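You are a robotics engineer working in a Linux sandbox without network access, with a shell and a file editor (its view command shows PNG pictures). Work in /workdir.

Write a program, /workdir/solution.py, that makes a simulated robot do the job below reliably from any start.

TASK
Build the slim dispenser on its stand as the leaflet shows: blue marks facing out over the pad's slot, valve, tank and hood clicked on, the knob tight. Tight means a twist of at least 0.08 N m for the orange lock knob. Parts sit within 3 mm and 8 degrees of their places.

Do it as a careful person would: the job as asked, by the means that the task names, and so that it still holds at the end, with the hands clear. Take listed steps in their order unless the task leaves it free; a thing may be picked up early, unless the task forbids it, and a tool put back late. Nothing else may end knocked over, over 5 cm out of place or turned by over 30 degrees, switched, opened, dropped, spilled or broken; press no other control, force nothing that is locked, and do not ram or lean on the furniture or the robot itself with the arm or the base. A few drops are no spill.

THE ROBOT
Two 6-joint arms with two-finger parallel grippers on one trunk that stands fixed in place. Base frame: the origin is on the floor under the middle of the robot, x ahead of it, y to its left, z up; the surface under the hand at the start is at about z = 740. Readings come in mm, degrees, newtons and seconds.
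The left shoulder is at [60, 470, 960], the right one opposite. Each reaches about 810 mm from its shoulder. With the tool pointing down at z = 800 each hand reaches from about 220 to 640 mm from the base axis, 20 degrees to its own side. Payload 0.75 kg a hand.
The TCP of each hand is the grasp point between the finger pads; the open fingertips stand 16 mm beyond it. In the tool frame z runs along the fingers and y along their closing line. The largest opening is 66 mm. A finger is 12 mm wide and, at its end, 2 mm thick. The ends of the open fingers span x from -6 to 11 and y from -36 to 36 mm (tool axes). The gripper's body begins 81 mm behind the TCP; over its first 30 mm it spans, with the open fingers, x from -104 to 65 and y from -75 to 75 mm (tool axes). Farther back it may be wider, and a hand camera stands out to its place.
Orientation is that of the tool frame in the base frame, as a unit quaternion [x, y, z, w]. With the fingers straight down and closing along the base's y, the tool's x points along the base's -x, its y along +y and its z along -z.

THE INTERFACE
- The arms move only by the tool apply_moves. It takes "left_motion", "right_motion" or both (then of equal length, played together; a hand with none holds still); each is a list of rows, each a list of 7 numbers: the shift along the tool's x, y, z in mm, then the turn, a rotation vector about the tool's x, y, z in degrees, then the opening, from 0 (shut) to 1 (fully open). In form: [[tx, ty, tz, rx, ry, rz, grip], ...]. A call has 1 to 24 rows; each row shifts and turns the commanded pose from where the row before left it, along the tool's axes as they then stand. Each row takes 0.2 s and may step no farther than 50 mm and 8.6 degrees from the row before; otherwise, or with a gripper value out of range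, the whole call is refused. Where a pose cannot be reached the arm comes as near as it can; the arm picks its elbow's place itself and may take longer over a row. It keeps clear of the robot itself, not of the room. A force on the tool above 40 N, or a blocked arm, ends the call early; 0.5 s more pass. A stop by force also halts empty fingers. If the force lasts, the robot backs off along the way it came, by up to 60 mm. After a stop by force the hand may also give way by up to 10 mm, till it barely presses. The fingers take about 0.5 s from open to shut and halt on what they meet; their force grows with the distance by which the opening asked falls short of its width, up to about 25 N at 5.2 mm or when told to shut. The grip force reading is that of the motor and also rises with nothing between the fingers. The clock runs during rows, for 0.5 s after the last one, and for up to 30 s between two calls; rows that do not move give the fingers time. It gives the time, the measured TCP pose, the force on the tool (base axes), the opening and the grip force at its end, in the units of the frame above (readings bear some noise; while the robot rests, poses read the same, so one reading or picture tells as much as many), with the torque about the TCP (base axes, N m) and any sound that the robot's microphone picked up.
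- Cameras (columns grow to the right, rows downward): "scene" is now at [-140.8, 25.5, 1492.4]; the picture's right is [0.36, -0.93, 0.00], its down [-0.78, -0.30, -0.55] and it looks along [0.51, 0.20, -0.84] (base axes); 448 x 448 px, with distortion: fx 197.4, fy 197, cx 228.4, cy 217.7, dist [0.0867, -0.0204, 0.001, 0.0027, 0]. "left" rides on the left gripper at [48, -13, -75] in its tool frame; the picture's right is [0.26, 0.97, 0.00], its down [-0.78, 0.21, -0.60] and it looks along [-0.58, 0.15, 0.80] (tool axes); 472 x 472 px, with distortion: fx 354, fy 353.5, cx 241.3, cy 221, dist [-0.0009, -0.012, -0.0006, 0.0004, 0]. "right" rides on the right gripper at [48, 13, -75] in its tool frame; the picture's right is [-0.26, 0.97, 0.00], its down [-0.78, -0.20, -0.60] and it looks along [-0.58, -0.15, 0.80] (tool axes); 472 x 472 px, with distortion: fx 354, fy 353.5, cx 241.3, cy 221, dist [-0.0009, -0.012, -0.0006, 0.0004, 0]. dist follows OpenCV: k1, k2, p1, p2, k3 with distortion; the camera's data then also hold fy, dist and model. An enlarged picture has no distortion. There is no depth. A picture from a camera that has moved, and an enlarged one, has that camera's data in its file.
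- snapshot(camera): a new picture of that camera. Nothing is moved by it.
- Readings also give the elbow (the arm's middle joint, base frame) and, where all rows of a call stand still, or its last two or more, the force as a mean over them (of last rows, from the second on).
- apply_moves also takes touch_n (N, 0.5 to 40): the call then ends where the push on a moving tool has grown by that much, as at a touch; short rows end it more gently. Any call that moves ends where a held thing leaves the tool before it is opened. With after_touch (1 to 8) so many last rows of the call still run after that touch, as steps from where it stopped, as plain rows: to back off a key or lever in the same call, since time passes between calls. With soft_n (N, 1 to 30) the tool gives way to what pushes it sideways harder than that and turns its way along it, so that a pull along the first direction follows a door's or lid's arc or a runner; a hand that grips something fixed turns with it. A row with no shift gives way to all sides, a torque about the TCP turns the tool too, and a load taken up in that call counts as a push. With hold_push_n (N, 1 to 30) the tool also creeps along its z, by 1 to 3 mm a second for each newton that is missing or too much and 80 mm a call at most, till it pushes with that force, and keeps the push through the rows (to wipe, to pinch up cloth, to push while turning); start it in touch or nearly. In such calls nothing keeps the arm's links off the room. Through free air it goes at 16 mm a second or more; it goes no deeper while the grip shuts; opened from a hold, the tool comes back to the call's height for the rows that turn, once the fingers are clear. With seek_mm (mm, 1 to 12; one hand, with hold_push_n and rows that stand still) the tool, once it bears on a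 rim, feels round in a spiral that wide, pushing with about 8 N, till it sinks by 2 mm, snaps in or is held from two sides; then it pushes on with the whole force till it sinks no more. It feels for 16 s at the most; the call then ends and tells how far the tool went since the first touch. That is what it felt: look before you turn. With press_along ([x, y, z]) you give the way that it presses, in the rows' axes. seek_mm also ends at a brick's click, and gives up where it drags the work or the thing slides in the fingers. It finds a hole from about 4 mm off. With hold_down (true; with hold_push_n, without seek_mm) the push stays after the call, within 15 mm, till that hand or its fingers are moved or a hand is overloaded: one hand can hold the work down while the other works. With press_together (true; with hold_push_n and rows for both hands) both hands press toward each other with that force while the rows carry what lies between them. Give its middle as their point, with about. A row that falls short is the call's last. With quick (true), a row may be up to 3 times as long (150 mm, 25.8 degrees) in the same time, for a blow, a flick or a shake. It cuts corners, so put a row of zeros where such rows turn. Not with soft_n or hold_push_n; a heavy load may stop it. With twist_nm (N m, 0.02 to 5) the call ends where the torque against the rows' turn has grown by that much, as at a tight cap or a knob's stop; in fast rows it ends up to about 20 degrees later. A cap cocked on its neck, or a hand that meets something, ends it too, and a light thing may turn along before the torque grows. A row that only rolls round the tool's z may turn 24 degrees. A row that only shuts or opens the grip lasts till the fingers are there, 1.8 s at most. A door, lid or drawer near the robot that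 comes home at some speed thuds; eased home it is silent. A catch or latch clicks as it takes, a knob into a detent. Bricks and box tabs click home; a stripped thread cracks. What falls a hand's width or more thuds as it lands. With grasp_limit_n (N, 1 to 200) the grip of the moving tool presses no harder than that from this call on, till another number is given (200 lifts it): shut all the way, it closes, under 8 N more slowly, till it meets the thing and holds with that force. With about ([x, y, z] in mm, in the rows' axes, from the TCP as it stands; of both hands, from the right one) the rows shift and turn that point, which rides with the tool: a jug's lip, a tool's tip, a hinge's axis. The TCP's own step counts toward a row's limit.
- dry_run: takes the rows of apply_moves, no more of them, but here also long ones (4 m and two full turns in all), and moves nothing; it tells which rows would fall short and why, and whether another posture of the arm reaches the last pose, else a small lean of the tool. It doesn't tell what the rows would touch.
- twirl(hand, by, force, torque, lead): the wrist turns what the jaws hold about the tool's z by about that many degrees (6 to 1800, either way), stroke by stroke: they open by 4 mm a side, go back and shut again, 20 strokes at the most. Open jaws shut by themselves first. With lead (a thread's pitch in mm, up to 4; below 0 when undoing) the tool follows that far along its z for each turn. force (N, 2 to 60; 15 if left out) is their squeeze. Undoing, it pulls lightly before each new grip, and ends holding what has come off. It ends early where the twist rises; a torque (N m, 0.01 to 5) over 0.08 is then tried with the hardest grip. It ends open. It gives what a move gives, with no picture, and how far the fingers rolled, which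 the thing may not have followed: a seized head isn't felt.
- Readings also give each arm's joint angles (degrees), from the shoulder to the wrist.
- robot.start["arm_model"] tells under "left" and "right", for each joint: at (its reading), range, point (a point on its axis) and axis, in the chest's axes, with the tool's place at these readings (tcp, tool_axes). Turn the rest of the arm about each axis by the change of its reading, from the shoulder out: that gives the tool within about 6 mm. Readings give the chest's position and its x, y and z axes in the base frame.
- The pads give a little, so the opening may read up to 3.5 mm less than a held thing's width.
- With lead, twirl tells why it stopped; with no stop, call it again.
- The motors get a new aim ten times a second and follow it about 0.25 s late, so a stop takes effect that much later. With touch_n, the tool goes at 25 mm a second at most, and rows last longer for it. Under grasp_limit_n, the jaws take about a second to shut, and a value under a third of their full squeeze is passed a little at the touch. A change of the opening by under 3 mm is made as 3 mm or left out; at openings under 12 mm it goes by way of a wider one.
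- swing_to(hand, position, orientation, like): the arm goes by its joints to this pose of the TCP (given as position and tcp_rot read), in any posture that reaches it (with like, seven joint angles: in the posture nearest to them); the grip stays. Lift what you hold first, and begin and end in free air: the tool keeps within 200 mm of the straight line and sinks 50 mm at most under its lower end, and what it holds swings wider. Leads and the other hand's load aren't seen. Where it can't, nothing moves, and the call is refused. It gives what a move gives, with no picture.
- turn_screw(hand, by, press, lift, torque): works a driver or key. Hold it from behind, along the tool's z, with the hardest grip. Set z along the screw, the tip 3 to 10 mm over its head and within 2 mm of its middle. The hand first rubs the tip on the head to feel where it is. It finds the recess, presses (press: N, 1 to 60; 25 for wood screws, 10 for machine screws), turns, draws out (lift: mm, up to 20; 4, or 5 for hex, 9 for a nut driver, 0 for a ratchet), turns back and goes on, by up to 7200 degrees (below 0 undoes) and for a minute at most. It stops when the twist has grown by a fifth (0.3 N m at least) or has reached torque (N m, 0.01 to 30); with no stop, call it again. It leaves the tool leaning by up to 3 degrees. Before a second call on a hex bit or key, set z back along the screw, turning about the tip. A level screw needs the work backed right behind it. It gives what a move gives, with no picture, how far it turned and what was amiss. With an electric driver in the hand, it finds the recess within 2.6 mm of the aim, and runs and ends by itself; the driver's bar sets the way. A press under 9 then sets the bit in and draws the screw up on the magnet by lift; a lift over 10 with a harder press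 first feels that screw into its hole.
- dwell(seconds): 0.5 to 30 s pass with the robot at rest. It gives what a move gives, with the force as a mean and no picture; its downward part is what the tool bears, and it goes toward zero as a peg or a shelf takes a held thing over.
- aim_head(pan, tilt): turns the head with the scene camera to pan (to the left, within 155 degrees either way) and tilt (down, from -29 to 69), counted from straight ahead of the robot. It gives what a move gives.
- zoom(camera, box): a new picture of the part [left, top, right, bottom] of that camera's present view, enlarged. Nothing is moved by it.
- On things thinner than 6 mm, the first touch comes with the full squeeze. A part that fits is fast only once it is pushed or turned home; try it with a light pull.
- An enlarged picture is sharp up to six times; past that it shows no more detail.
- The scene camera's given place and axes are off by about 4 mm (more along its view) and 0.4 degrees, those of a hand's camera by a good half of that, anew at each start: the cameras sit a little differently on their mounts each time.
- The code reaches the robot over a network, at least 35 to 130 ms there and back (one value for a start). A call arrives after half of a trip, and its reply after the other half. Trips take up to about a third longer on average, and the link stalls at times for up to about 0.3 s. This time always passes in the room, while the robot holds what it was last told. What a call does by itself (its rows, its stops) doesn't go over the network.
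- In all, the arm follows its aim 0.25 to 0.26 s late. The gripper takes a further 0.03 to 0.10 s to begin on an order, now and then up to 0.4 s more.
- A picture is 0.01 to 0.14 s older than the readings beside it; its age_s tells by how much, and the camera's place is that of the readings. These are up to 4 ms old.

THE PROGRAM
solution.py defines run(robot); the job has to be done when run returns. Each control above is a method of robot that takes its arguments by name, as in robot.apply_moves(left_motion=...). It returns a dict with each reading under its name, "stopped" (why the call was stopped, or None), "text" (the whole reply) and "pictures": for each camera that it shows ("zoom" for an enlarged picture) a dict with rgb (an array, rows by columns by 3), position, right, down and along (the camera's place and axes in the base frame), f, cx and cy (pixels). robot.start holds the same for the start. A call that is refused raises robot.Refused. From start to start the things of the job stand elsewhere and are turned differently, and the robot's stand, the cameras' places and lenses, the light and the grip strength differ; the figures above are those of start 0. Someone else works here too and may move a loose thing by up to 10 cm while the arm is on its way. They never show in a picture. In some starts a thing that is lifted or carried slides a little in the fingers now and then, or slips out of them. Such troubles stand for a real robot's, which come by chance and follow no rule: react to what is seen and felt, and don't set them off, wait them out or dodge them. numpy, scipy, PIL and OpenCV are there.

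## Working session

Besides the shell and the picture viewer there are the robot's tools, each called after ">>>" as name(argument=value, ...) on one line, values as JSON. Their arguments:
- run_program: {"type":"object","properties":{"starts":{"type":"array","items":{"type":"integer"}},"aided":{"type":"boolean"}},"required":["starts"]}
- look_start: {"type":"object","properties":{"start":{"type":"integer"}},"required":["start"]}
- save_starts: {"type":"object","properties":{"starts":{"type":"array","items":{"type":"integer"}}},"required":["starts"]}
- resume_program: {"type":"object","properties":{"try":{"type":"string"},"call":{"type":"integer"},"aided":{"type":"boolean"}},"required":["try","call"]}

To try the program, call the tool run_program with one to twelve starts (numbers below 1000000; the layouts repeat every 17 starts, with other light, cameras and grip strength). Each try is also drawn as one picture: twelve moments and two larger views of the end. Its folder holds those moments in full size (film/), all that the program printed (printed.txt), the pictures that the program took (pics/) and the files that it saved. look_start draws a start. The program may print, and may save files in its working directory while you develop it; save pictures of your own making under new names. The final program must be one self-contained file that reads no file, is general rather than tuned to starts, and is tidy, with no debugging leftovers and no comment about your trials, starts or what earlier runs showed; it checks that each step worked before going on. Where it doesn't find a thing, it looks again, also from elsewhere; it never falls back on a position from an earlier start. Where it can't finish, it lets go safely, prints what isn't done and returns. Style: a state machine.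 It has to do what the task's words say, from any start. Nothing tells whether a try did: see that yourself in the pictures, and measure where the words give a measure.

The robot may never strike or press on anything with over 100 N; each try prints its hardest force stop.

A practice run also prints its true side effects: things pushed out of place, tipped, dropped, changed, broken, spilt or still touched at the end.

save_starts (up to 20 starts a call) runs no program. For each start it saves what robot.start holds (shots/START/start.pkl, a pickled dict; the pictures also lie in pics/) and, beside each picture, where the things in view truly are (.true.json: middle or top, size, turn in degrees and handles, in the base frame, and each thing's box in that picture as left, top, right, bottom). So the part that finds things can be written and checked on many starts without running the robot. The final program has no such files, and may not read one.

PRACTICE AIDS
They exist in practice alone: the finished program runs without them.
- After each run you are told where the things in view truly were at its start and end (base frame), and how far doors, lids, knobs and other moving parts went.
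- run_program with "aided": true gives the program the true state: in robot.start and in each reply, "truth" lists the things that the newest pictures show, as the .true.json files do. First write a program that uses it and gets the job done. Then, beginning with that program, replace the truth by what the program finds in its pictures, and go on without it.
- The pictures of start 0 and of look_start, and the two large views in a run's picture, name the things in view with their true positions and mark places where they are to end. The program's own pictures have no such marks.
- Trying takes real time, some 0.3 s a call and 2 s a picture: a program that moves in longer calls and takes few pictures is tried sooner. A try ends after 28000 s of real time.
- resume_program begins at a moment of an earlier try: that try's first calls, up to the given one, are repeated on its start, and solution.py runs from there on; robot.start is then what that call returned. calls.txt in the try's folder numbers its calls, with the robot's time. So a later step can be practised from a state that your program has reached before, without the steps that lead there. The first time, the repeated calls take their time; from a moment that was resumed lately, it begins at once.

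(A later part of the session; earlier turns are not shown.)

```bash
cd /workdir && cat src/e_arm.py src/f_belief.py src/g_hand.py
```

```text
# --------------------------------------------------------------------------- moving an arm

STIFFNESS = np.array([1.5, 3.8, 3.2, 0.5, 1.0, 0.3])        # N m per degree
JITTER = np.diag([0.45, 0.45, 0.45, 0.2, 0.2, 0.2]) ** 2    # the error that each move brings anew


class Setback(Exception):
    """A step did not work out; the state machine decides how to go on."""


def nudged(T, twist):
    return pose(T[:3, 3] + twist[:3], turn(twist[3:]) @ T[:3, :3])


def twist_between(A, B):
    return np.r_[B[:3, 3] - A[:3, 3], turn_of(B @ inv(A))]


def line(A, B, mm=35.0, degrees=7.0):
    far, turned = gap(A, B)
    n = int(max(1, np.ceil(far / mm), np.ceil(turned / degrees)))
    return [blend(A, B, (i + 1) / n) for i in range(n)]


class Link:
    """The robot with its newest reading, and the words for what it has heard."""

    def __init__(self, robot):
        self.robot, self.reading, self.heard = robot, robot.start, set()

    def call(self, control, **arguments):
        self.reading = getattr(self.robot, control)(**arguments)
        for row in self.reading['text'].split('\n'):
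            if row.startswith('heard'):
                self.heard.update(row.replace(',', ' ').split())
        return self.reading

    def snapshot(self, camera):
        return self.robot.snapshot(camera=camera)['pictures'][camera]

    def zoom(self, camera, box):
        return self.robot.zoom(camera=camera, box=[int(round(v)) for v in box])['pictures']['zoom']


class Arm:
    """Moves one arm in terms of its readings. Each joint trails its aim by a steady sag and by the slack of its
    friction, on the side that it last came from; both are learnt as it goes, while the tool touches nothing."""

    def __init__(self, link, side):
        self.link, self.side = link, side
        self.chain = Chain(link.robot.start['arm_model'][side], chest_of(link.robot.start))
        self.aim, self.solved = self.read, (None, None)
        self.sag, self.scale, self.ways = np.zeros(6), np.ones(6), np.zeros(6)
        self.cover = np.diag(np.r_[np.full(6, 0.4), np.full(6, 0.2)] ** 2)
        self.grip, self.touching = min(self.width / WIDEST, 1.0), False

    def reading(self, name):
        return np.array(self.link.reading[self.side + '_' + name], float)

    @property
    def read(self):
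        return tool_of(self.link.reading, self.side)

    @property
    def width(self):
        return float(self.reading('grip_width'))

    @property
    def force(self):
        return self.reading('wrist_force')

    @property
    def q(self):
        if self.solved[0] is not self.link.reading:
            q = self.chain.solve(self.read)
            self.solved = self.link.reading, self.reading('joint angles')[TURNING] if np.isnan(q).any() else q
        return self.solved[1]

    def friction(self, q):
        """Degrees by which each moving joint usually trails its aim; the shoulder's share grows with its load."""
        wrist = apply(self.chain.tool(q), self.chain.wrist) - self.chain.shoulder
        return np.array([0.26, 0.1 + 0.0015 * np.hypot(wrist[0], wrist[1]), 0.42, 0.15, 0.1, 0.15])

    def lead(self, q, ways):
        return self.sag + self.scale * self.friction(q) * ways

    def aim_for(self, q, lead):
        return nudged(self.chain.tool(q), self.chain.jacobian(q) @ lead)

    def learn(self, moved):
        J = self.chain.jacobian(self.q)
        slopes = np.c_[J, J * self.friction(self.q) * self.ways]
        self.cover += np.diag(np.r_[np.full(6, min(0.035 + 0.012 * moved, 0.4)), np.full(6, 0.01)] ** 2)
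        gain = self.cover @ slopes.T @ np.linalg.inv(slopes @ self.cover @ slopes.T + JITTER)
        step = gain @ (twist_between(self.read, self.aim) - J @ self.lead(self.q, self.ways))
        self.sag, self.scale = self.sag + step[:6], np.clip(self.scale + step[6:], 0.5, 1.8)
        self.cover -= gain @ slopes @ self.cover

    def send(self, aims, **options):
        """Plays the poses as rows. Returns why the robot ended early, or None."""
        poses = []
        for T in aims:
            poses += line(poses[-1] if poses else self.aim, T, 49.0, 8.5)
        for first in range(0, len(poses), 24):
            rows = []
            for T in poses[first:first + 24]:
                step = inv(self.aim) @ T
                rows.append([*map(float, step[:3, 3]), *map(float, turn_of(step)), float(self.grip)])
                self.aim = T
            reply = self.link.call('apply_moves', **{self.side + '_motion': rows}, **options)
            trouble = reply['stopped'] or next((l for l in reply['text'].split('\n') if 'out of reach' in l), None)
            if trouble:
                self.aim, self.sag, self.ways = self.read, np.zeros(6), np.zeros(6)
                self.cover[:6, :6] += np.eye(6) * 0.5 ** 2
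                return trouble
        return None

    def follow(self, postures, **options):
        """Takes the joints through the postures."""
        start = last = self.q
        aims = []
        for q in postures:
            self.ways = np.where(np.abs(q - last) > 0.005, np.sign(q - last), self.ways)
            aims.append(self.aim_for(q, self.lead(q, self.ways)))
            last = q
        trouble = self.send(aims, **options)
        if not trouble and not self.touching:
            self.learn(np.abs(self.q - start)[:3].sum() + 0.2 * np.abs(self.q - start)[3:].sum())
        return trouble

    def creep(self, point, step, mm):
        """Moves a point of the tool by a small step. The aim is only shifted, as that is far more exact than turning
        it; the shift is the one that works out best once each joint has taken up its slack."""
        J, band = self.chain.jacobian(self.q), self.scale * self.friction(self.q)
        effect = (lever(self.read[:3, :3] @ point) @ J)[:3] * np.array([[1], [1], [0.4]])
        doubt = (0.12 * band) ** 2 * (effect ** 2).sum(0)
        grid = np.array(list(product(np.linspace(-1, 1, 13), repeat=3)))
        best = step
        for reach in (24, 8, 2.5, 0.8, 0.2):
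            shifts = best + reach * grid
            taut = self.ways + shifts @ np.linalg.inv(J)[:, :3].T / band
            ways = np.clip(taut, -1, 1)
            miss = ((taut - ways) * band) @ effect.T - step * (1, 1, 0.4)
            chosen = np.argmin((miss ** 2).sum(1) + (ways - self.ways) ** 2 @ doubt + 1e-3 * (shifts ** 2).sum(1))
            best = shifts[chosen]
        self.ways = ways[chosen]
        rows = int(np.linalg.norm(step) / mm) + 1
        return self.send([pose(best * (i + 1) / rows) @ self.aim for i in range(rows)])

    def push(self, force, rows=4):
        """Builds up a force (N, base frame) where the tool is, by giving each joint the deflection that it takes."""
        torque = np.degrees(self.chain.jacobian(self.q)[:3].T @ force) / 1000
        self.ways, self.touching = np.clip(torque / (0.3 * STIFFNESS * self.friction(self.q)), -1, 1), True
        aim = self.aim_for(self.q, self.lead(self.q, self.ways) + torque / STIFFNESS)
        return self.send([blend(self.aim, aim, (i + 1) / rows) for i in range(rows)])

    def sweep(self, q_from, q_to, mm=35.0):
        """Postures along the straight way in joint space, a row apart."""
        probe = [self.chain.tool(q_from + s * (q_to - q_from)) for s in np.linspace(0, 1, 9)]
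        steps = np.array([gap(a, b) for a, b in zip(probe, probe[1:])]).max(0) * 8
        n = int(max(1, np.ceil(steps[0] / mm), np.ceil(steps[1] / 7.0)))
        return list(np.linspace(q_from, q_to, n + 1)[1:])

    def set_opening(self, mm, **options):
        self.grip = float(np.clip(mm / WIDEST, 0, 1))
        return self.send([self.aim], **options)


# --------------------------------------------------------------------------- what is known, and how well

def lever(arm):
    """Carries a shift and turn over to a point that lies `arm` away."""
    M = np.eye(6)
    M[:3, 3:] = np.radians(np.cross(arm, np.eye(3)))
    return M


def spread(mm, degrees):
    return np.diag(np.r_[np.ones(3) * mm, np.ones(3) * degrees] ** 2)


class Belief:
    """One Kalman filter over the errors of all frames: cameras, joints, tools and things."""

    def __init__(self):
        self.frames, self.cover = [], np.zeros((0, 0))

    def enrol(self, frame, cover):
        self.frames.append(frame)
        self.cover = np.pad(self.cover, (0, 6))
        self.cover[-6:, -6:] = cover
        return slice(len(self.cover) - 6, len(self.cover))

    def slopes(self, frame, pivot):
        """How a frame shifts and turns at the pivot with each of the errors."""
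        J = np.zeros((6, len(self.cover)))
        while isinstance(frame, Frame):
            J[:, frame.slot] = frame.slopes(pivot)
            frame = frame.parent
        return J

    def between(self, frame, other, pivot):
        J = self.slopes(frame, pivot) - self.slopes(other, pivot)
        return J, J @ self.cover @ J.T

    def absorb(self, frame, view, shape, fit):
        """Takes in a fit of the shape that belongs to the frame."""
        middle = apply(fit.pose, shape.middle)
        ray, depth = unit(middle - view.eye), np.linalg.norm(middle - view.eye)
        floor = spread(0.15, np.degrees(0.15 / shape.radius))
        floor[:3, :3] += np.outer(ray, ray) * (0.12 * depth / shape.radius) ** 2
        damping = np.linalg.inv(np.eye(6) + fit.weight @ floor)
        weight, pull = damping @ fit.weight, damping @ fit.pull
        J, cover = self.between(frame, view.frame, middle)
        gain = self.cover @ J.T @ np.linalg.inv(np.eye(6) + weight @ cover)
        seen, done = inv(view.camera) @ fit.pose, np.zeros(len(self.cover))
        for _ in range(3):
            step = gain @ (weight @ (change(shape, frame.pose, view.camera @ seen) + J @ done) + pull) - done
            for each in self.frames:
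                each.correct(step[each.slot])
            done += step
        self.cover -= gain @ weight @ J @ self.cover
        self.cover = (self.cover + self.cover.T) / 2


class Frame:
    """A pose relative to a parent (None: the base frame) whose error the belief tracks, in its own axes."""

    def __init__(self, belief, local, parent, cover):
        self.belief, self.local, self.parent = belief, local, parent
        self.slot = belief.enrol(self, cover)

    @property
    def pose(self):
        return self.local if self.parent is None else self.parent.pose @ self.local

    def slopes(self, pivot):
        T = self.pose
        return lever(pivot - T[:3, 3]) @ np.kron(np.eye(2), T[:3, :3])

    def correct(self, step):
        self.local = self.local @ pose(step[:3], turn(step[3:]))

    def loosen(self, cover, pivot):
        """Adds doubt, given in the base frame's axes about the pivot."""
        own = np.linalg.inv(self.slopes(pivot))
        self.belief.cover[self.slot, self.slot] += own @ cover @ own.T

    def fade(self, share):
        self.belief.cover[self.slot] *= share
        self.belief.cover[:, self.slot] *= share

    def hang_on(self, parent):
        """Makes the frame go along with another parent from now on."""
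        T, belief = self.pose, self.belief
        rows = np.linalg.solve(self.slopes(T[:3, 3]), belief.between(self, parent, T[:3, 3])[0])
        belief.cover[self.slot] = rows @ belief.cover
        belief.cover[:, self.slot] = belief.cover @ rows.T
        self.parent, self.local = parent, T if parent is None else inv(parent.pose) @ T


class Joints(Frame):
    """The tool as the joint readings place it, once each joint's own offset is added."""

    def __init__(self, belief, arm):
        super().__init__(belief, None, None, np.diag([1.0, 1.0, 1.5, 2.5, 2.5, 2.5]) ** 2)
        self.arm, self.offsets, self.known = arm, np.zeros(6), (None, None)

    @property
    def pose(self):
        q = self.arm.q + self.offsets
        if not np.array_equal(q, self.known[0]):
            self.known = q, self.arm.chain.tool(q)
        return self.known[1]

    def slopes(self, pivot):
        return lever(pivot - self.pose[:3, 3]) @ self.arm.chain.jacobian(self.arm.q + self.offsets)

    def correct(self, step):
        self.offsets = self.offsets + step


class Thing(Frame):
    def __init__(self, belief, name, kind):
        super().__init__(belief, np.eye(4), None, np.zeros((6, 6)))
        self.name, self.kind, self.shape, self.found = name, kind, kind.shape, False

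    @property
    def middle(self):
        return apply(self.pose, self.shape.middle)

    @property
    def corners(self):
        low, high = self.shape.low, self.shape.high
        return apply(self.pose, [(x, y, z) for x in (low[0], high[0]) for y in (low[1], high[1]) for z in (low[2], high[2])])

    def put(self, T, cover, parent=None):
        """Forgets what was known and starts anew from this pose."""
        self.parent, self.local, self.found = parent, T if parent is None else inv(parent.pose) @ T, True
        self.fade(0.0)
        self.loosen(cover, self.middle)


# --------------------------------------------------------------------------- a hand with its camera

FLEX = spread(1.8, 0.6)                 # what the joints' offsets leave unexplained
BODY_SHAPE = Shape([moved(block(*solid.half[:2], -solid.half[2], solid.half[2], 'dark'), solid.placed) for solid in BODY])
LIMB_SHAPE = Shape([block(35, 35, -20, 325, 'dark')])


class Hand:
    """One arm in terms of where its tool truly is."""

    def __init__(self, link, belief, side):
        self.link, self.side, self.arm = link, side, Arm(link, side)
        self.chain = self.arm.chain
        self.joints = Joints(belief, self.arm)
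        self.tool = Frame(belief, np.eye(4), self.joints, FLEX)
        picture = link.robot.start['pictures'][side]
        self.camera = Frame(belief, inv(self.arm.read) @ camera_of(picture), self.tool, spread(2.4, 0.25))
        self.lens = Lens(link, side, picture, self.camera)
        self.low, self.high = (self.chain.limits + (5, -5)).T
        self.low[[2, 4]] = 20, 14
        self.held, self.held_width, self.drifted_at = None, 0.0, self.arm.read
        self.home = self.chain.solve(leaning(self.chain.shoulder + (230, 0, 75), 0, 0))

    @property
    def pose(self):
        return self.tool.pose

    @property
    def q(self):
        return self.arm.q + self.joints.offsets

    @property
    def width(self):
        return round(self.arm.width, 1)

    def posture(self, T):
        """True joint angles for a true pose, or None where the arm cannot take it."""
        q = self.chain.solve(T @ inv(self.tool.local))
        return q if self.allows(q) else None

    def allows(self, q):
        return ((self.low < q - self.joints.offsets) & (q - self.joints.offsets < self.high)).all(-1)

    def strain(self, T):
        """How awkward one pose or many are for the arm, from 0 to infinity."""
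        q = self.chain.solve(T @ inv(self.tool.local))
        near = np.maximum(self.low + (10, 15, 50, 70, 25, 25) - q, q - self.high + (10, 10, 25, 70, 12, 25))
        return np.where(self.allows(q), (np.maximum(near / (10, 10, 20, 40, 15, 20), 0) ** 2).sum(-1), np.inf)

    def at(self, q):
        return self.chain.tool(q) @ self.tool.local

    def skeleton(self, q):
        """Shoulder, elbow and wrist."""
        moves = self.chain.links(q)
        return np.array([apply(moves[i], self.chain.points[i]) for i in (1, 2, 4)])

    def spheres(self, q):
        """Centres and radii of balls that enclose the arm and its gripper."""
        shoulder, elbow, wrist = self.skeleton(q)
        gripper = apply(self.at(q), [(0, 40, -100), (0, -40, -100), (-65, 0, -120), (35, 0, -100), (0, 0, -45), (0, 0, -5)])
        centres = np.r_[np.linspace(shoulder, elbow, 6), np.linspace(elbow, wrist, 7)[1:], gripper]
        return centres, np.r_[np.full(12, 45.0), 52, 52, 58, 48, 55, 38]

    def blockers(self, own_view):
        fingers = [(finger_shape(self.width), self.pose)]
        if own_view:
            return fingers
        joints = self.skeleton(self.q)
        limbs = [(LIMB_SHAPE, pose(a, align(UP, b - a))) for a, b in zip(joints, joints[1:])]
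        return fingers + [(BODY_SHAPE, self.pose)] + limbs

    def drift(self):
        """Lets go of what was known about the flex, by as much as the arm has moved."""
        mm, degrees = gap(self.drifted_at, self.arm.read)
        if mm + degrees > 0.3:
            kept = np.exp(-(mm / 200 + degrees / 40) ** 2 / 2 - 0.002 - mm / 3000)
            self.tool.fade(kept)
            self.tool.belief.cover[self.tool.slot, self.tool.slot] += (1 - kept ** 2) * FLEX
            self.tool.local, self.drifted_at = blend(np.eye(4), self.tool.local, kept), self.arm.read

    def as_read(self, T):
        q = self.chain.solve(T @ inv(self.tool.local))
        if np.isnan(q).any():
            raise Setback('a pose lies out of reach')
        return q - self.joints.offsets

    def checked(self, trouble):
        if self.held and self.arm.width < self.held_width - 2.5:
            raise Setback('the %s slipped out' % self.held.name)
        if trouble:
            raise Setback('the %s arm was stopped: %s' % (self.side, trouble))

    def glide(self, T, mm=12.0):
        """A straight move."""
        self.checked(self.arm.follow([self.as_read(P) for P in line(self.pose, T, mm, mm / 3)]))

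    def creep(self, T, point=TIP, mm=4.0):
        """A short move that brings a point of the tool to where the pose has it."""
        self.checked(self.arm.creep(point, -self.miss(T, point), mm))

    def steer(self, T, point=TIP):
        """Creeps to a pose, or glides where the tool also has to turn."""
        if gap(self.pose, T)[1] > 1.2:
            self.glide(T, 6)
        else:
            self.creep(T, point)

    def withdraw(self):
        """Backs the tool off along its z, as far as the arm allows."""
        ends = [backed(self.pose, mm) for mm in (60, 45, 30, 15)]
        self.glide(next((T for T in ends if self.posture(T) is not None), self.pose))
        self.arm.touching = False

    def miss(self, T, point=TIP):
        """From where a pose has a point of the tool to where it is."""
        return apply(self.pose, point) - apply(T, point)

    def swing(self, route):
        """A move through the postures of a route."""
        stops = [self.arm.q] + [q - self.joints.offsets for q in route]
        self.checked(self.arm.follow([q for a, b in zip(stops, stops[1:]) for q in self.arm.sweep(a, b, 22.0 if self.held else 35.0)]))


class Lens:
    """Takes enlarged pictures of given places."""

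    def __init__(self, link, name, picture, frame):
        self.link, self.name, self.frame = link, name, frame
        self.f, self.centre, self.size = picture['f'], np.array([picture['cx'], picture['cy']]), len(picture['rgb'])

    def pixels(self, points):
        local = apply(inv(self.frame.pose), points)
        return self.centre + self.f * local[..., :2] / np.maximum(local[..., 2:], 1.0)

    def covers(self, point):
        return bool((np.abs(self.pixels(point) - self.size / 2) < self.size / 2).all())

    def view(self, points=None, margin=0.0):
        """A picture of the points with so many mm round them; of everything where none are given."""
        low, high = np.zeros(2), np.full(2, self.size)
        if points is not None:
            uv = self.pixels(points)
            extra = self.f * margin / np.linalg.norm(points - self.frame.pose[:3, 3], axis=1).min()
            low, high = np.clip(uv.min(0) - extra, 0, self.size), np.clip(uv.max(0) + extra, 0, self.size)
        half = max((high - low).max(), self.size / 6) / 2
        middle = np.clip((low + high) / 2, half, self.size - half)
        return View(self.link.zoom(self.name, [*(middle - half), *(middle + half)]), self.frame)
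```

```bash
cd /workdir && cat src/h_world.py src/i_plan.py
```

```text
# --------------------------------------------------------------------------- the bench as the robot knows it

SEEN = 0.45                             # a fit with this score confirms a thing where it was expected
FOUND = 0.55                            # and with this one a thing that was searched for
TRUNK = Solid((200, 700), 0, 835, (-50, 0))


class World:
    def __init__(self, robot):
        self.link, self.belief = Link(robot), Belief()
        self.hands = [Hand(self.link, self.belief, side) for side in ('left', 'right')]
        kinds = dict(FIXTURES, **PARTS, neighbour=NEIGHBOUR)
        self.things = {name: Thing(self.belief, name, kind) for name, kind in kinds.items()}
        self.stand = self.things['stand']
        self.head = self.outline = None

    def other(self, hand):
        return self.hands[hand is self.hands[0]]

    def known(self, without=()):
        return [thing for thing in self.things.values() if thing.found and thing not in without]

    def blockers(self, lens_frame, without=()):
        return [(thing.shape, thing.pose) for thing in self.known(without)] + [
            blocker for hand in self.hands for blocker in hand.blockers(lens_frame is hand.camera)]

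    # ----------------------------------------------------------------------- looking

    def match(self, view, frame, shape, blockers, doubt):
        """The best fit of a shape near to where its frame is believed to be."""
        T, middle = frame.pose, apply(frame.pose, shape.middle)
        cover = 2 * self.belief.between(frame, view.frame, middle)[1] + doubt
        reach, depth = 3 * np.sqrt(np.linalg.eigvalsh(cover[:3, :3])[-1]), np.linalg.norm(middle - view.eye)
        fits = [Fit(view, shape, T, cover, T, blockers, (12, 8, 6, 4, 2, 2))]
        for _, ray in slide(view, shape, T, reach, blockers, 2):
            start = pose(view.eye + ray * depth - middle) @ T
            if np.linalg.norm(np.cross(ray, apply(fits[0].pose, shape.middle) - view.eye)) * view.f / depth > 3:
                fits.append(Fit(view, shape, start, cover, T, blockers, (9, 6, 4, 3, 2, 2)))
        return max(fits, key=lambda fit: fit.likeness * min(1.0, 0.7 + fit.share_seen))

    def observe(self, view, thing):
        """Measures a thing in a view. True where it shows, False where it is missing, None where one can't tell."""
        blockers = self.blockers(view.frame, [thing])
        trace = Trace(view, thing.shape, thing.pose, blockers)
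        if trace.share_seen < 0.15 or len(trace.points) < 15:
            return None
        fit = self.match(view, thing, thing.shape, blockers, spread(0.5, 0.5))
        if fit.likeness < SEEN:
            return False if trace.share_seen > 0.5 else None
        self.belief.absorb(thing, view, thing.shape, fit)
        self.check_mark(view, thing, blockers)
        return True

    def check_mark(self, view, thing, blockers):
        """Turns the idea of a thing round where its blue mark proves to be on the other side."""
        blue = []
        for T in (thing.pose, thing.pose @ spin(z=180)) if thing.name in MARKS else ():
            points = apply(T, MARKS[thing.name])
            uv = view.project(points)[0]
            seen = view.within(uv) & ~blocked(view.eye, points, blockers) & (unit(points[0] - view.eye) @ T[:3, 0] > 0.12)
            blue.append(agreement(view.colours(uv[seen]), 'blue', 1.0).mean() if seen.sum() > 4 else np.nan)
        if blue and (blue[0] < 0.1 or blue[1] > 0.6):
            thing.put(thing.pose @ spin(z=180), spread(2.0, 2.0), thing.parent)

    def look(self, lens, things, focus=None):
        """Takes a picture of the things, or of the points in focus, and measures each of them in it."""
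        for hand in self.hands:
            hand.drift()
        doubt = max(np.linalg.eigvalsh(self.belief.between(t, lens.frame, t.middle)[1][:3, :3])[-1] for t in things)
        view = lens.view(np.concatenate([t.corners for t in things]) if focus is None else focus, 4 + 2.5 * np.sqrt(doubt))
        return [self.observe(view, thing) for thing in things]

    def gauge(self, hand):
        """Finds how the hand's camera sits, from where the fingers show in it."""
        for width in (24, 60):
            hand.arm.set_opening(width)
            shape = finger_shape(hand.width)
            view = hand.lens.view(apply(hand.pose, shape.points[shape.points[:, 2] > -22]), 8)
            fit = self.match(view, hand.tool, shape, (), spread(0.5, 0.5))
            if fit.likeness > SEEN:
                self.belief.absorb(hand.tool, view, shape, fit)

    # ----------------------------------------------------------------------- finding things

    def panorama(self, pan=6):
        """A sharp picture of the whole bench from the head."""
        if self.head is None:
            self.link.call('aim_head', pan=pan, tilt=48)
            picture = self.link.snapshot('scene')
            frame = Frame(self.belief, camera_of(picture), None, np.diag([3, 3, 6, 0.35, 0.35, 0.35]) ** 2)
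            self.head = Lens(self.link, 'scene', picture, frame)
        side = self.head.size // 5 + 1
        corners = [np.array([u, v]) * side + self.head.size // 2 for v in (-1, 0) for u in (-1.5, -0.5, 0.5)]
        return View(joined([self.link.zoom('scene', [*c, *(c + side)]) for c in corners]), self.head.frame)

    def inset(self, places):
        """How far places lie inside this work place's part of the bench."""
        along = np.roll(self.outline, -1, axis=0) - self.outline
        inward = along[:, ::-1] * (-1, 1) / np.linalg.norm(along, axis=1)[:, None]
        inward *= np.sign(np.einsum('ij,ij->i', self.outline.mean(0) - self.outline, inward))[:, None]
        inside = (places[..., :2] @ inward.T - np.einsum('ij,ij->i', self.outline, inward)).min(-1)
        if not self.stand.found:
            return np.minimum(inside, 900 - np.hypot(places[..., 0], places[..., 1]))
        return np.minimum(inside, ((330, 440) - apply(inv(self.stand.pose), places)[..., :2]).min(-1))

    def vacant(self, place):
        return min(self.inset(place), self.spare(place)) > 0

    def adopt(self, view, thing, fit, shape=None):
        """Starts a thing anew from a fit that a search gave."""
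        if fit is None or merit(fit) < FOUND:
            return False
        thing.put(fit.pose, lying_cover(20.0, 15.0))
        self.belief.absorb(thing, view, shape or thing.shape, fit)
        self.check_mark(view, thing, self.blockers(view.frame, [thing]))
        return True

    def seek(self, view, thing, kind=None):
        """Searches a view for a thing on the table, in its usual rest first."""
        kind, blockers = kind or thing.kind, self.blockers(view.frame, [thing])
        fits = hunt(view, kind, kind.rests[:kind.usual], self.vacant, blockers)[:1]
        if not fits or merit(fits[0]) < 0.7:
            fits += hunt(view, kind, kind.rests[kind.usual:], self.vacant, blockers)[:1]
        return self.adopt(view, thing, max(fits, key=merit, default=None), kind.shape)

    def seek_fixtures(self, view):
        if not self.stand.found:
            self.outline = table_outline(view)
            if not self.seek(view, self.stand):
                return
            self.things['neighbour'].put(self.stand.pose, spread(0, 0), self.stand)
        leaflet = self.things['leaflet']
        if not leaflet.found:
            starts = [self.stand.pose @ shift(200) @ spin(z=yaw) for yaw in range(-15, 16, 5)]
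            fit = best_placed(view, leaflet.shape, starts, 130, self.blockers(view.frame), (20, 12, 7, 4, 2))
            if fit and fit.score > 0.3:
                leaflet.put(fit.pose, spread(0, 0), self.stand)
        for name, stored in STORED.items():
            fixture = self.things[name]
            if not fixture.found and self.seek(view, fixture, loaded(name)):
                for part, T in stored.items():
                    self.things[part].put(fixture.pose @ T, spread(0.5, 1.0), fixture)

    def search(self, view, names):
        """Checks these parts in a view and searches it for those that are not where they were."""
        self.seek_fixtures(view)
        parts = sorted((self.things[name] for name in names), key=lambda part: -part.shape.radius)
        for part in parts:
            part.found = part.found and self.observe(view, part) is not False
        for part in parts:
            if self.stand.found and not part.found:
                self.seek(view, part)

    # ----------------------------------------------------------------------- keeping clear

    def spare(self, points, without=(), needs=0.0):
        """The room that each point has to spare from the things on the bench, counted up to 50 mm."""
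        flat = points.reshape(-1, 3)
        least = np.full(len(flat), 50.0) + needs
        for thing in self.known(without):
            near = np.nonzero(np.linalg.norm(flat - thing.middle, axis=1) < thing.shape.radius + least + 5)[0]
            for solid in thing.kind.solids if len(near) else ():
                least[near] = np.minimum(least[near], solid.distance(thing.pose, flat[near]))
        return (least - needs).reshape(points.shape[:-1])

    def clearance(self, hand, q, width, without=(), load=None, other_at=None):
        """Room to spare round an arm in a posture, with a load given as its kind and its pose in the tool's frame."""
        T = hand.at(q)
        points, needs = gripper_points(width)
        centres, radii = hand.spheres(q)
        points, needs = np.r_[apply(T, points), centres[5:12]], np.r_[needs, radii[5:12]]
        if load:
            points, needs = np.r_[points, apply(T @ load[1], load[0].surface)], np.r_[needs, np.zeros(len(load[0].surface))]
        spare = min(self.spare(points, without, needs).min(), (points[:, 2] - needs).min() - TABLE)
        other = self.other(hand)
        far_centres, far_radii = other.spheres(other.q if other_at is None else other_at)
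        apart = (np.linalg.norm(centres[:, None] - far_centres, axis=2) - radii[:, None] - far_radii).min() - 15
        base = apply(T, gripper_points(width)[0]) - hand.chain.shoulder
        own = np.hypot(np.hypot(base[:, 0], base[:, 1]), np.maximum(base[:, 2], 0)).min() - 125
        return min(spare, apart, own, (TRUNK.distance(np.eye(4), points) - needs).min())

    def route(self, hand, goal):
        """Postures that lead to the goal with room to spare, by the shortest of the ways tried."""
        start, held = hand.q, hand.held
        without, load = [held], held and (held.kind, held.local)
        ends = [(hand.at(q)[:3, 3], self.clearance(hand, q, hand.width, without, load)) for q in (start, goal)]

        def passable(a, b):
            shares = np.linspace(0, 1, 2 * len(hand.arm.sweep(a, b, 50.0)) + 1)[1:]
            for share in sorted(shares, key=lambda s: s * 7 % 1):
                q = a + share * (b - a)
                wanted = min([18.0] + [spare - 1.5 + 0.15 * np.linalg.norm(hand.at(q)[:3, 3] - at) for at, spare in ends])
                if self.clearance(hand, q, hand.width, without, load) < wanted:
                    return False
            return True

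        def over(q):
            T = hand.at(q)
            inward = unit((hand.chain.shoulder - T[:3, 3]) * (1, 1, 0))
            lifted = [hand.posture(pose(inward * back + UP * up) @ T) for up in (40, 90, 150, 230, 300) for back in (0, 0.4 * up, up)]
            return [q] + [p for p in lifted if p is not None]

        def length(postures):
            return sum(np.abs((b - a) * (1, 1.5, 1, 0.2, 0.3, 0.1)).sum() for a, b in zip(postures, postures[1:]))

        ways = [[start, a, *via, b, goal] for a in over(start) for b in over(goal) for via in ([], [hand.home])]
        legs = {}
        for way in sorted(ways, key=length):
            pairs = [(a, b) for a, b in zip(way, way[1:]) if a is not b]
            for a, b in sorted(pairs, key=lambda pair: (legs.get((id(pair[0]), id(pair[1])), True), length(pair))):
                if (id(a), id(b)) not in legs:
                    legs[id(a), id(b)] = passable(a, b)
                if not legs[id(a), id(b)]:
                    break
            else:
                return [b for _, b in pairs]
        raise Setback('no clear way for the %s arm' % hand.side)

    def travel(self, hand, T):
        goal = hand.posture(T)
        if goal is None:
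            raise Setback('a pose lies out of reach')
        hand.swing(self.route(hand, goal))

    def park(self, hand):
        if np.abs(hand.q - hand.home).max() > 8:
            hand.swing(self.route(hand, hand.home))


# --------------------------------------------------------------------------- choosing hands, grips and places

STANDOFF = 80.0                         # how far back from a grip the hand takes its first look
LIFT = 35.0
REGRIP = 4.0                            # the price of putting a part down and taking it anew
HOLDS = dict(                           # the width between the fingers, and from where to where along the part's z
    nozzle=(24, 29, 40), pump=(28, 13, 36), valve=(22, 8, 19), tank=(56, 112, 142), pad=(46, 38, 61),
    strainer=(40.6, 26, 37), hood=(56, 4, 24), knob=(26.6, 0.5, 14))
PASSING = dict(                         # how far above its seat a part clears all that it goes into or over
    nozzle=29, pump=8, valve=8, tank=66, pad=16, strainer=26, hood=20, knob=10)


class Grip:
    """The tool's pose in a part's frame."""

    def __init__(self, T, width, cost=0.0):
        self.pose, self.width, self.cost, self.opening = T, width, cost, min(width + 18, WIDEST)


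@lru_cache
def grips(name):
    """The grips on a part, leaving out those that its symmetry repeats. The tank is as broad as the jaws open, so
    lying flat it is taken by the step under its neck or by the wall at its open end."""
    kind, (width, low, high) = PARTS[name], HOLDS[name]
    found = []
    for lean in np.outer((0, 15, 25, 35, 45, 55, 70, 90, 110, 125, 135, 145, 155, 180), (1, -1)).flat[1:-1]:
        sine, cosine = np.sin(np.radians(lean)), np.cos(np.radians(lean))
        z = (low + high) / 2 - max((high - low) / 2 - 1.3 - 5 * abs(sine), 0) * np.clip(2 * cosine, -1, 1)
        found.append(Grip(leaning((2 * sine, 0, z), 0, lean), width))
        if kind is TANK and abs(lean) <= 70:
            found.append(Grip(leaning((0, -8 * sine, 142.6 + 5 * abs(sine)), 90, lean), 59, 1.0))
        if kind is TANK and abs(lean) >= 125:
            found += [Grip(leaning((x, 16 * sine, 14 * cosine ** 2 + 2), 90, lean), 3, 1.0) for x in (-31.5, 31.5)]
    if kind.turns == (0,):
        found += [Grip(spin(z=180) @ grip.pose, grip.width, grip.cost) for grip in found]
    return [grip for grip in found if min(
        solid.distance(np.eye(4), apply(grip.pose, gripper_points(grip.opening)[0])).min() for solid in kind.solids) > 0.3]


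def alike(kind, T):
    """The poses that look the same as T, as far as they can be gripped."""
    turns = kind.turns or heading(-T[2]) + np.arange(0, 360, 15 if abs(T[2, 2]) > 0.95 else 180)
    return np.array([T @ spin(z=a) for a in turns])


class Move:
    """A hand takes a part with a grip and brings it to a goal, which is its seat or a place on the table."""

    def __init__(self, cost, part, hand, grip, goal, seats):
        self.cost, self.part, self.hand, self.grip, self.goal, self.seats = cost, part, hand, grip, goal, seats
        self.start = part.pose


class Planner:
    """Finds the cheapest chain of moves that brings a part to its seat, by way of the table where need be.

    Place 0 is where the part is, place 1 its seat and the others lie on the table. Each place has a row for each of
    the poses that look alike there, and `prices` holds what it costs a hand to be at a row with a grip. The prices
    are varied after setbacks, so that another way gets its turn. With `shun`, the first move has to end on the table
    and well away from that point."""

    def __init__(self, world, part, setbacks=0, without=(), shun=None):
        self.world, self.part, self.without, self.shun = world, part, [part, *without], shun
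        holder = next((hand for hand in world.hands if hand.held is part), None)
        self.grips = grips(part.name) + ([Grip(inv(part.local), holder.held_width + 1.5)] if holder else [])
        self.whims = np.random.default_rng(setbacks).random((2, 1, len(self.grips))) * min(0.7 * max(setbacks - 1, 0), 3)
        self.rows, self.places = np.zeros((0, 4, 4)), np.zeros(0, int)
        self.prices, self.checked = np.zeros((2, 0, len(self.grips))), set()
        self.add((part.pose[None] if holder else alike(part.kind, part.pose))[None], LIFT)
        self.add(alike(part.kind, world.stand.pose @ part.kind.seat)[None], PASSING[part.name] + 20)
        if holder:
            self.prices[:, 0] = np.inf
            self.prices[world.hands.index(holder), 0, -1] = 0
            self.checked.add((world.hands.index(holder), 0, len(self.grips) - 1))

    def add(self, poses, lift, crowding=0.0):
        """Adds places, each given as its rows."""
        rows = poses.reshape(-1, 4, 4)
        tools = rows[:, None] @ np.array([grip.pose for grip in self.grips])
        lean = np.degrees(np.arccos(np.clip(-tools[..., 2, 2], -1, 1))) * np.where(tools[..., 2, 0] < 0.01, 1, -1)
        base = (np.minimum(abs(lean - 25), abs(lean + 25) + 20) / 40) ** 2 + [grip.cost for grip in self.grips]
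        base += np.repeat(np.ones(len(poses)) * crowding, poses.shape[1])[:, None]
        usable = (abs(lean) < 75) & (abs(tools[..., 2, 1]) < 0.45)
        usable &= (tools[..., 2, :3] @ BODY_SHAPE.points.T).min(-1) + tools[..., 2, 3] > TABLE + 8
        prices, T = np.full((2, *base.shape), np.inf), tools[usable]
        for i, hand in enumerate(self.world.hands):
            prices[i][usable] = base[usable] + hand.strain(T) + hand.strain(backed(T, STANDOFF)) / 2 + hand.strain(raised(T, lift)) / 2
        first = self.places[-1] + 1 if len(self.places) else 0
        self.places = np.r_[self.places, first + np.repeat(np.arange(len(poses)), poses.shape[1])]
        self.rows, self.prices = np.r_[self.rows, rows], np.concatenate([self.prices, prices + self.whims], 1)

    def add_table(self):
        world, kind = self.world, self.part.kind
        spots = apply(world.stand.pose, list(product(range(-200, 161, 30), range(-300, 401, 35), [2])))
        spots = spots[np.minimum(world.inset(spots), world.spare(spots, self.without)) > 25]
        box = np.array(list(product(*np.linspace(kind.shape.low, kind.shape.high, 3).T)))
        for rest in kind.steady:
            upright = abs(rest[2, 2]) > 0.99
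            span = 360 if not upright else 360 // len(kind.turns) if kind.turns else 1
            turned = np.array([alike(kind, spin(z=yaw) @ rest) for yaw in range(0, span, 15)])
            outline = spots[:, None, None] + np.array([apply(T, box) * (1, 1, 0) for T in turned[:, 0]])
            room = np.minimum(world.inset(outline) + 10, world.spare(outline, self.without)).min(-1)
            poses = np.array([shift(x, y, TABLE) for x, y, _ in spots])[:, None, None] @ turned
            self.add(poses[room > 14], LIFT, (np.maximum(50 - room[room > 14], 0) / 25) ** 2)

    def tightness(self, i, row, k):
        """The price of the room that a hand has at a row, coming and going with its fingers open."""
        hand, grip = self.world.hands[i], self.grips[k]
        T, spares = self.rows[row] @ grip.pose, []
        opening = min(grip.width + 12, WIDEST) if self.places[row] else grip.opening
        for P in [backed(T, back) for back in (0, 10, 30, 55, STANDOFF)] + [raised(T, LIFT)]:
            q = hand.posture(P)
            spares.append(-1 if q is None else self.world.clearance(hand, q, opening, self.without, None, self.world.other(hand).home))
            if spares[-1] < 0:
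                return np.inf
        return 2 * (max(8 - min(spares[1:]), 0) / 8) ** 2

    def chain(self):
        """The cheapest chain at present prices: its cost, and the hand, row and grip at which each move starts and ends."""
        starts = np.searchsorted(self.places, np.arange(self.places[-1] + 1))
        value = np.full(len(starts), np.inf)
        for _ in range(4):
            value[:2] = np.inf, 0
            arriving = self.prices + value[self.places, None]
            leaving = self.prices + arriving.min(1, keepdims=True)
            value = REGRIP + np.minimum.reduceat(leaving.min((0, 2)), starts)
        steps, place, cost = [], 0, None
        while place != 1 and len(steps) < 8:
            ends = arriving
            if place == 0 and self.shun is not None:
                near = (self.places == 1) | (np.linalg.norm(self.rows[:, :2, 3] - self.shun[:2], axis=1) < 140)
                ends = np.where(near[:, None], np.inf, arriving)
            rows = np.nonzero(self.places == place)[0]
            total = self.prices[:, rows] + ends.min(1, keepdims=True)
            i, row, k = np.unravel_index(total.argmin(), total.shape)
            cost = total.min() if cost is None else cost
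            if cost == np.inf:
                break
            steps += [(i, rows[row], k), (i, ends[i, :, k].argmin(), k)]
            place = self.places[steps[-1][1]]
        return cost, steps

    def solved(self):
        """The cheapest chain whose every step has had its room checked."""
        for _ in range(400):
            cost, steps = self.chain()
            unchecked = set(steps) - self.checked
            if not unchecked:
                return cost, steps
            for step in unchecked:
                self.prices[step] += self.tightness(*step)
            self.checked |= unchecked
        return np.inf, []

    def first_move(self):
        cost, steps = self.solved()
        if cost > REGRIP + 2:
            self.add_table()
            cost, steps = self.solved()
        if not steps:
            return None
        (i, start, k), (_, end, _) = steps[:2]
        grip = self.grips[k]
        turned = inv(self.part.pose) @ self.rows[start]
        return Move(cost, self.part, self.world.hands[i], Grip(turned @ grip.pose, grip.width),
                    inv(self.world.stand.pose) @ self.rows[end] @ inv(turned), self.places[end] == 1)


def cheapest(options, surcharge):
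    """The best of the pairs of price and option, once a costly surcharge is added to those that could still win."""
    best = np.inf, None
    for cost, option in sorted(options, key=lambda pair: pair[0]):
        if cost >= best[0] - 0.1:
            break
        best = min(best, (cost + surcharge(option), option), key=lambda pair: pair[0])
    return best


def vantage(world, hand, points, across=np.zeros(3), without=(), leans=(30, 45, 58), distances=(170, 230, 300, 380)):
    """A pose from which the hand's camera sees the points, as far as can be at right angles to `across`."""
    centre, mount = points.mean(0), hand.camera.local
    sight = unit(mount[:3, 2] - 0.33 * mount[:3, 1])
    blockers = [(thing.shape, thing.pose) for thing in world.known(without)] + world.other(hand).blockers(False)
    options = []
    for azimuth in heading(centre - hand.chain.shoulder) + np.arange(-90, 91, 15):
        for lean in leans:
            for distance in distances:
                T = leaning((0, 0, 0), azimuth, lean)
                way = T[:3, :3] @ sight
                T[:3, 3] = centre - way * distance - T[:3, :3] @ mount[:3, 3]
                options.append((hand.strain(T) + distance / 200 + 2 * (way @ across) ** 2 + way[2] ** 2, T))

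    def surcharge(T):
        if world.clearance(hand, hand.posture(T), WIDEST) < 20:
            return np.inf
        return 8 * blocked(apply(T, mount[:3, 3]), points, blockers).mean()

    return cheapest(options, surcharge)[1]
```

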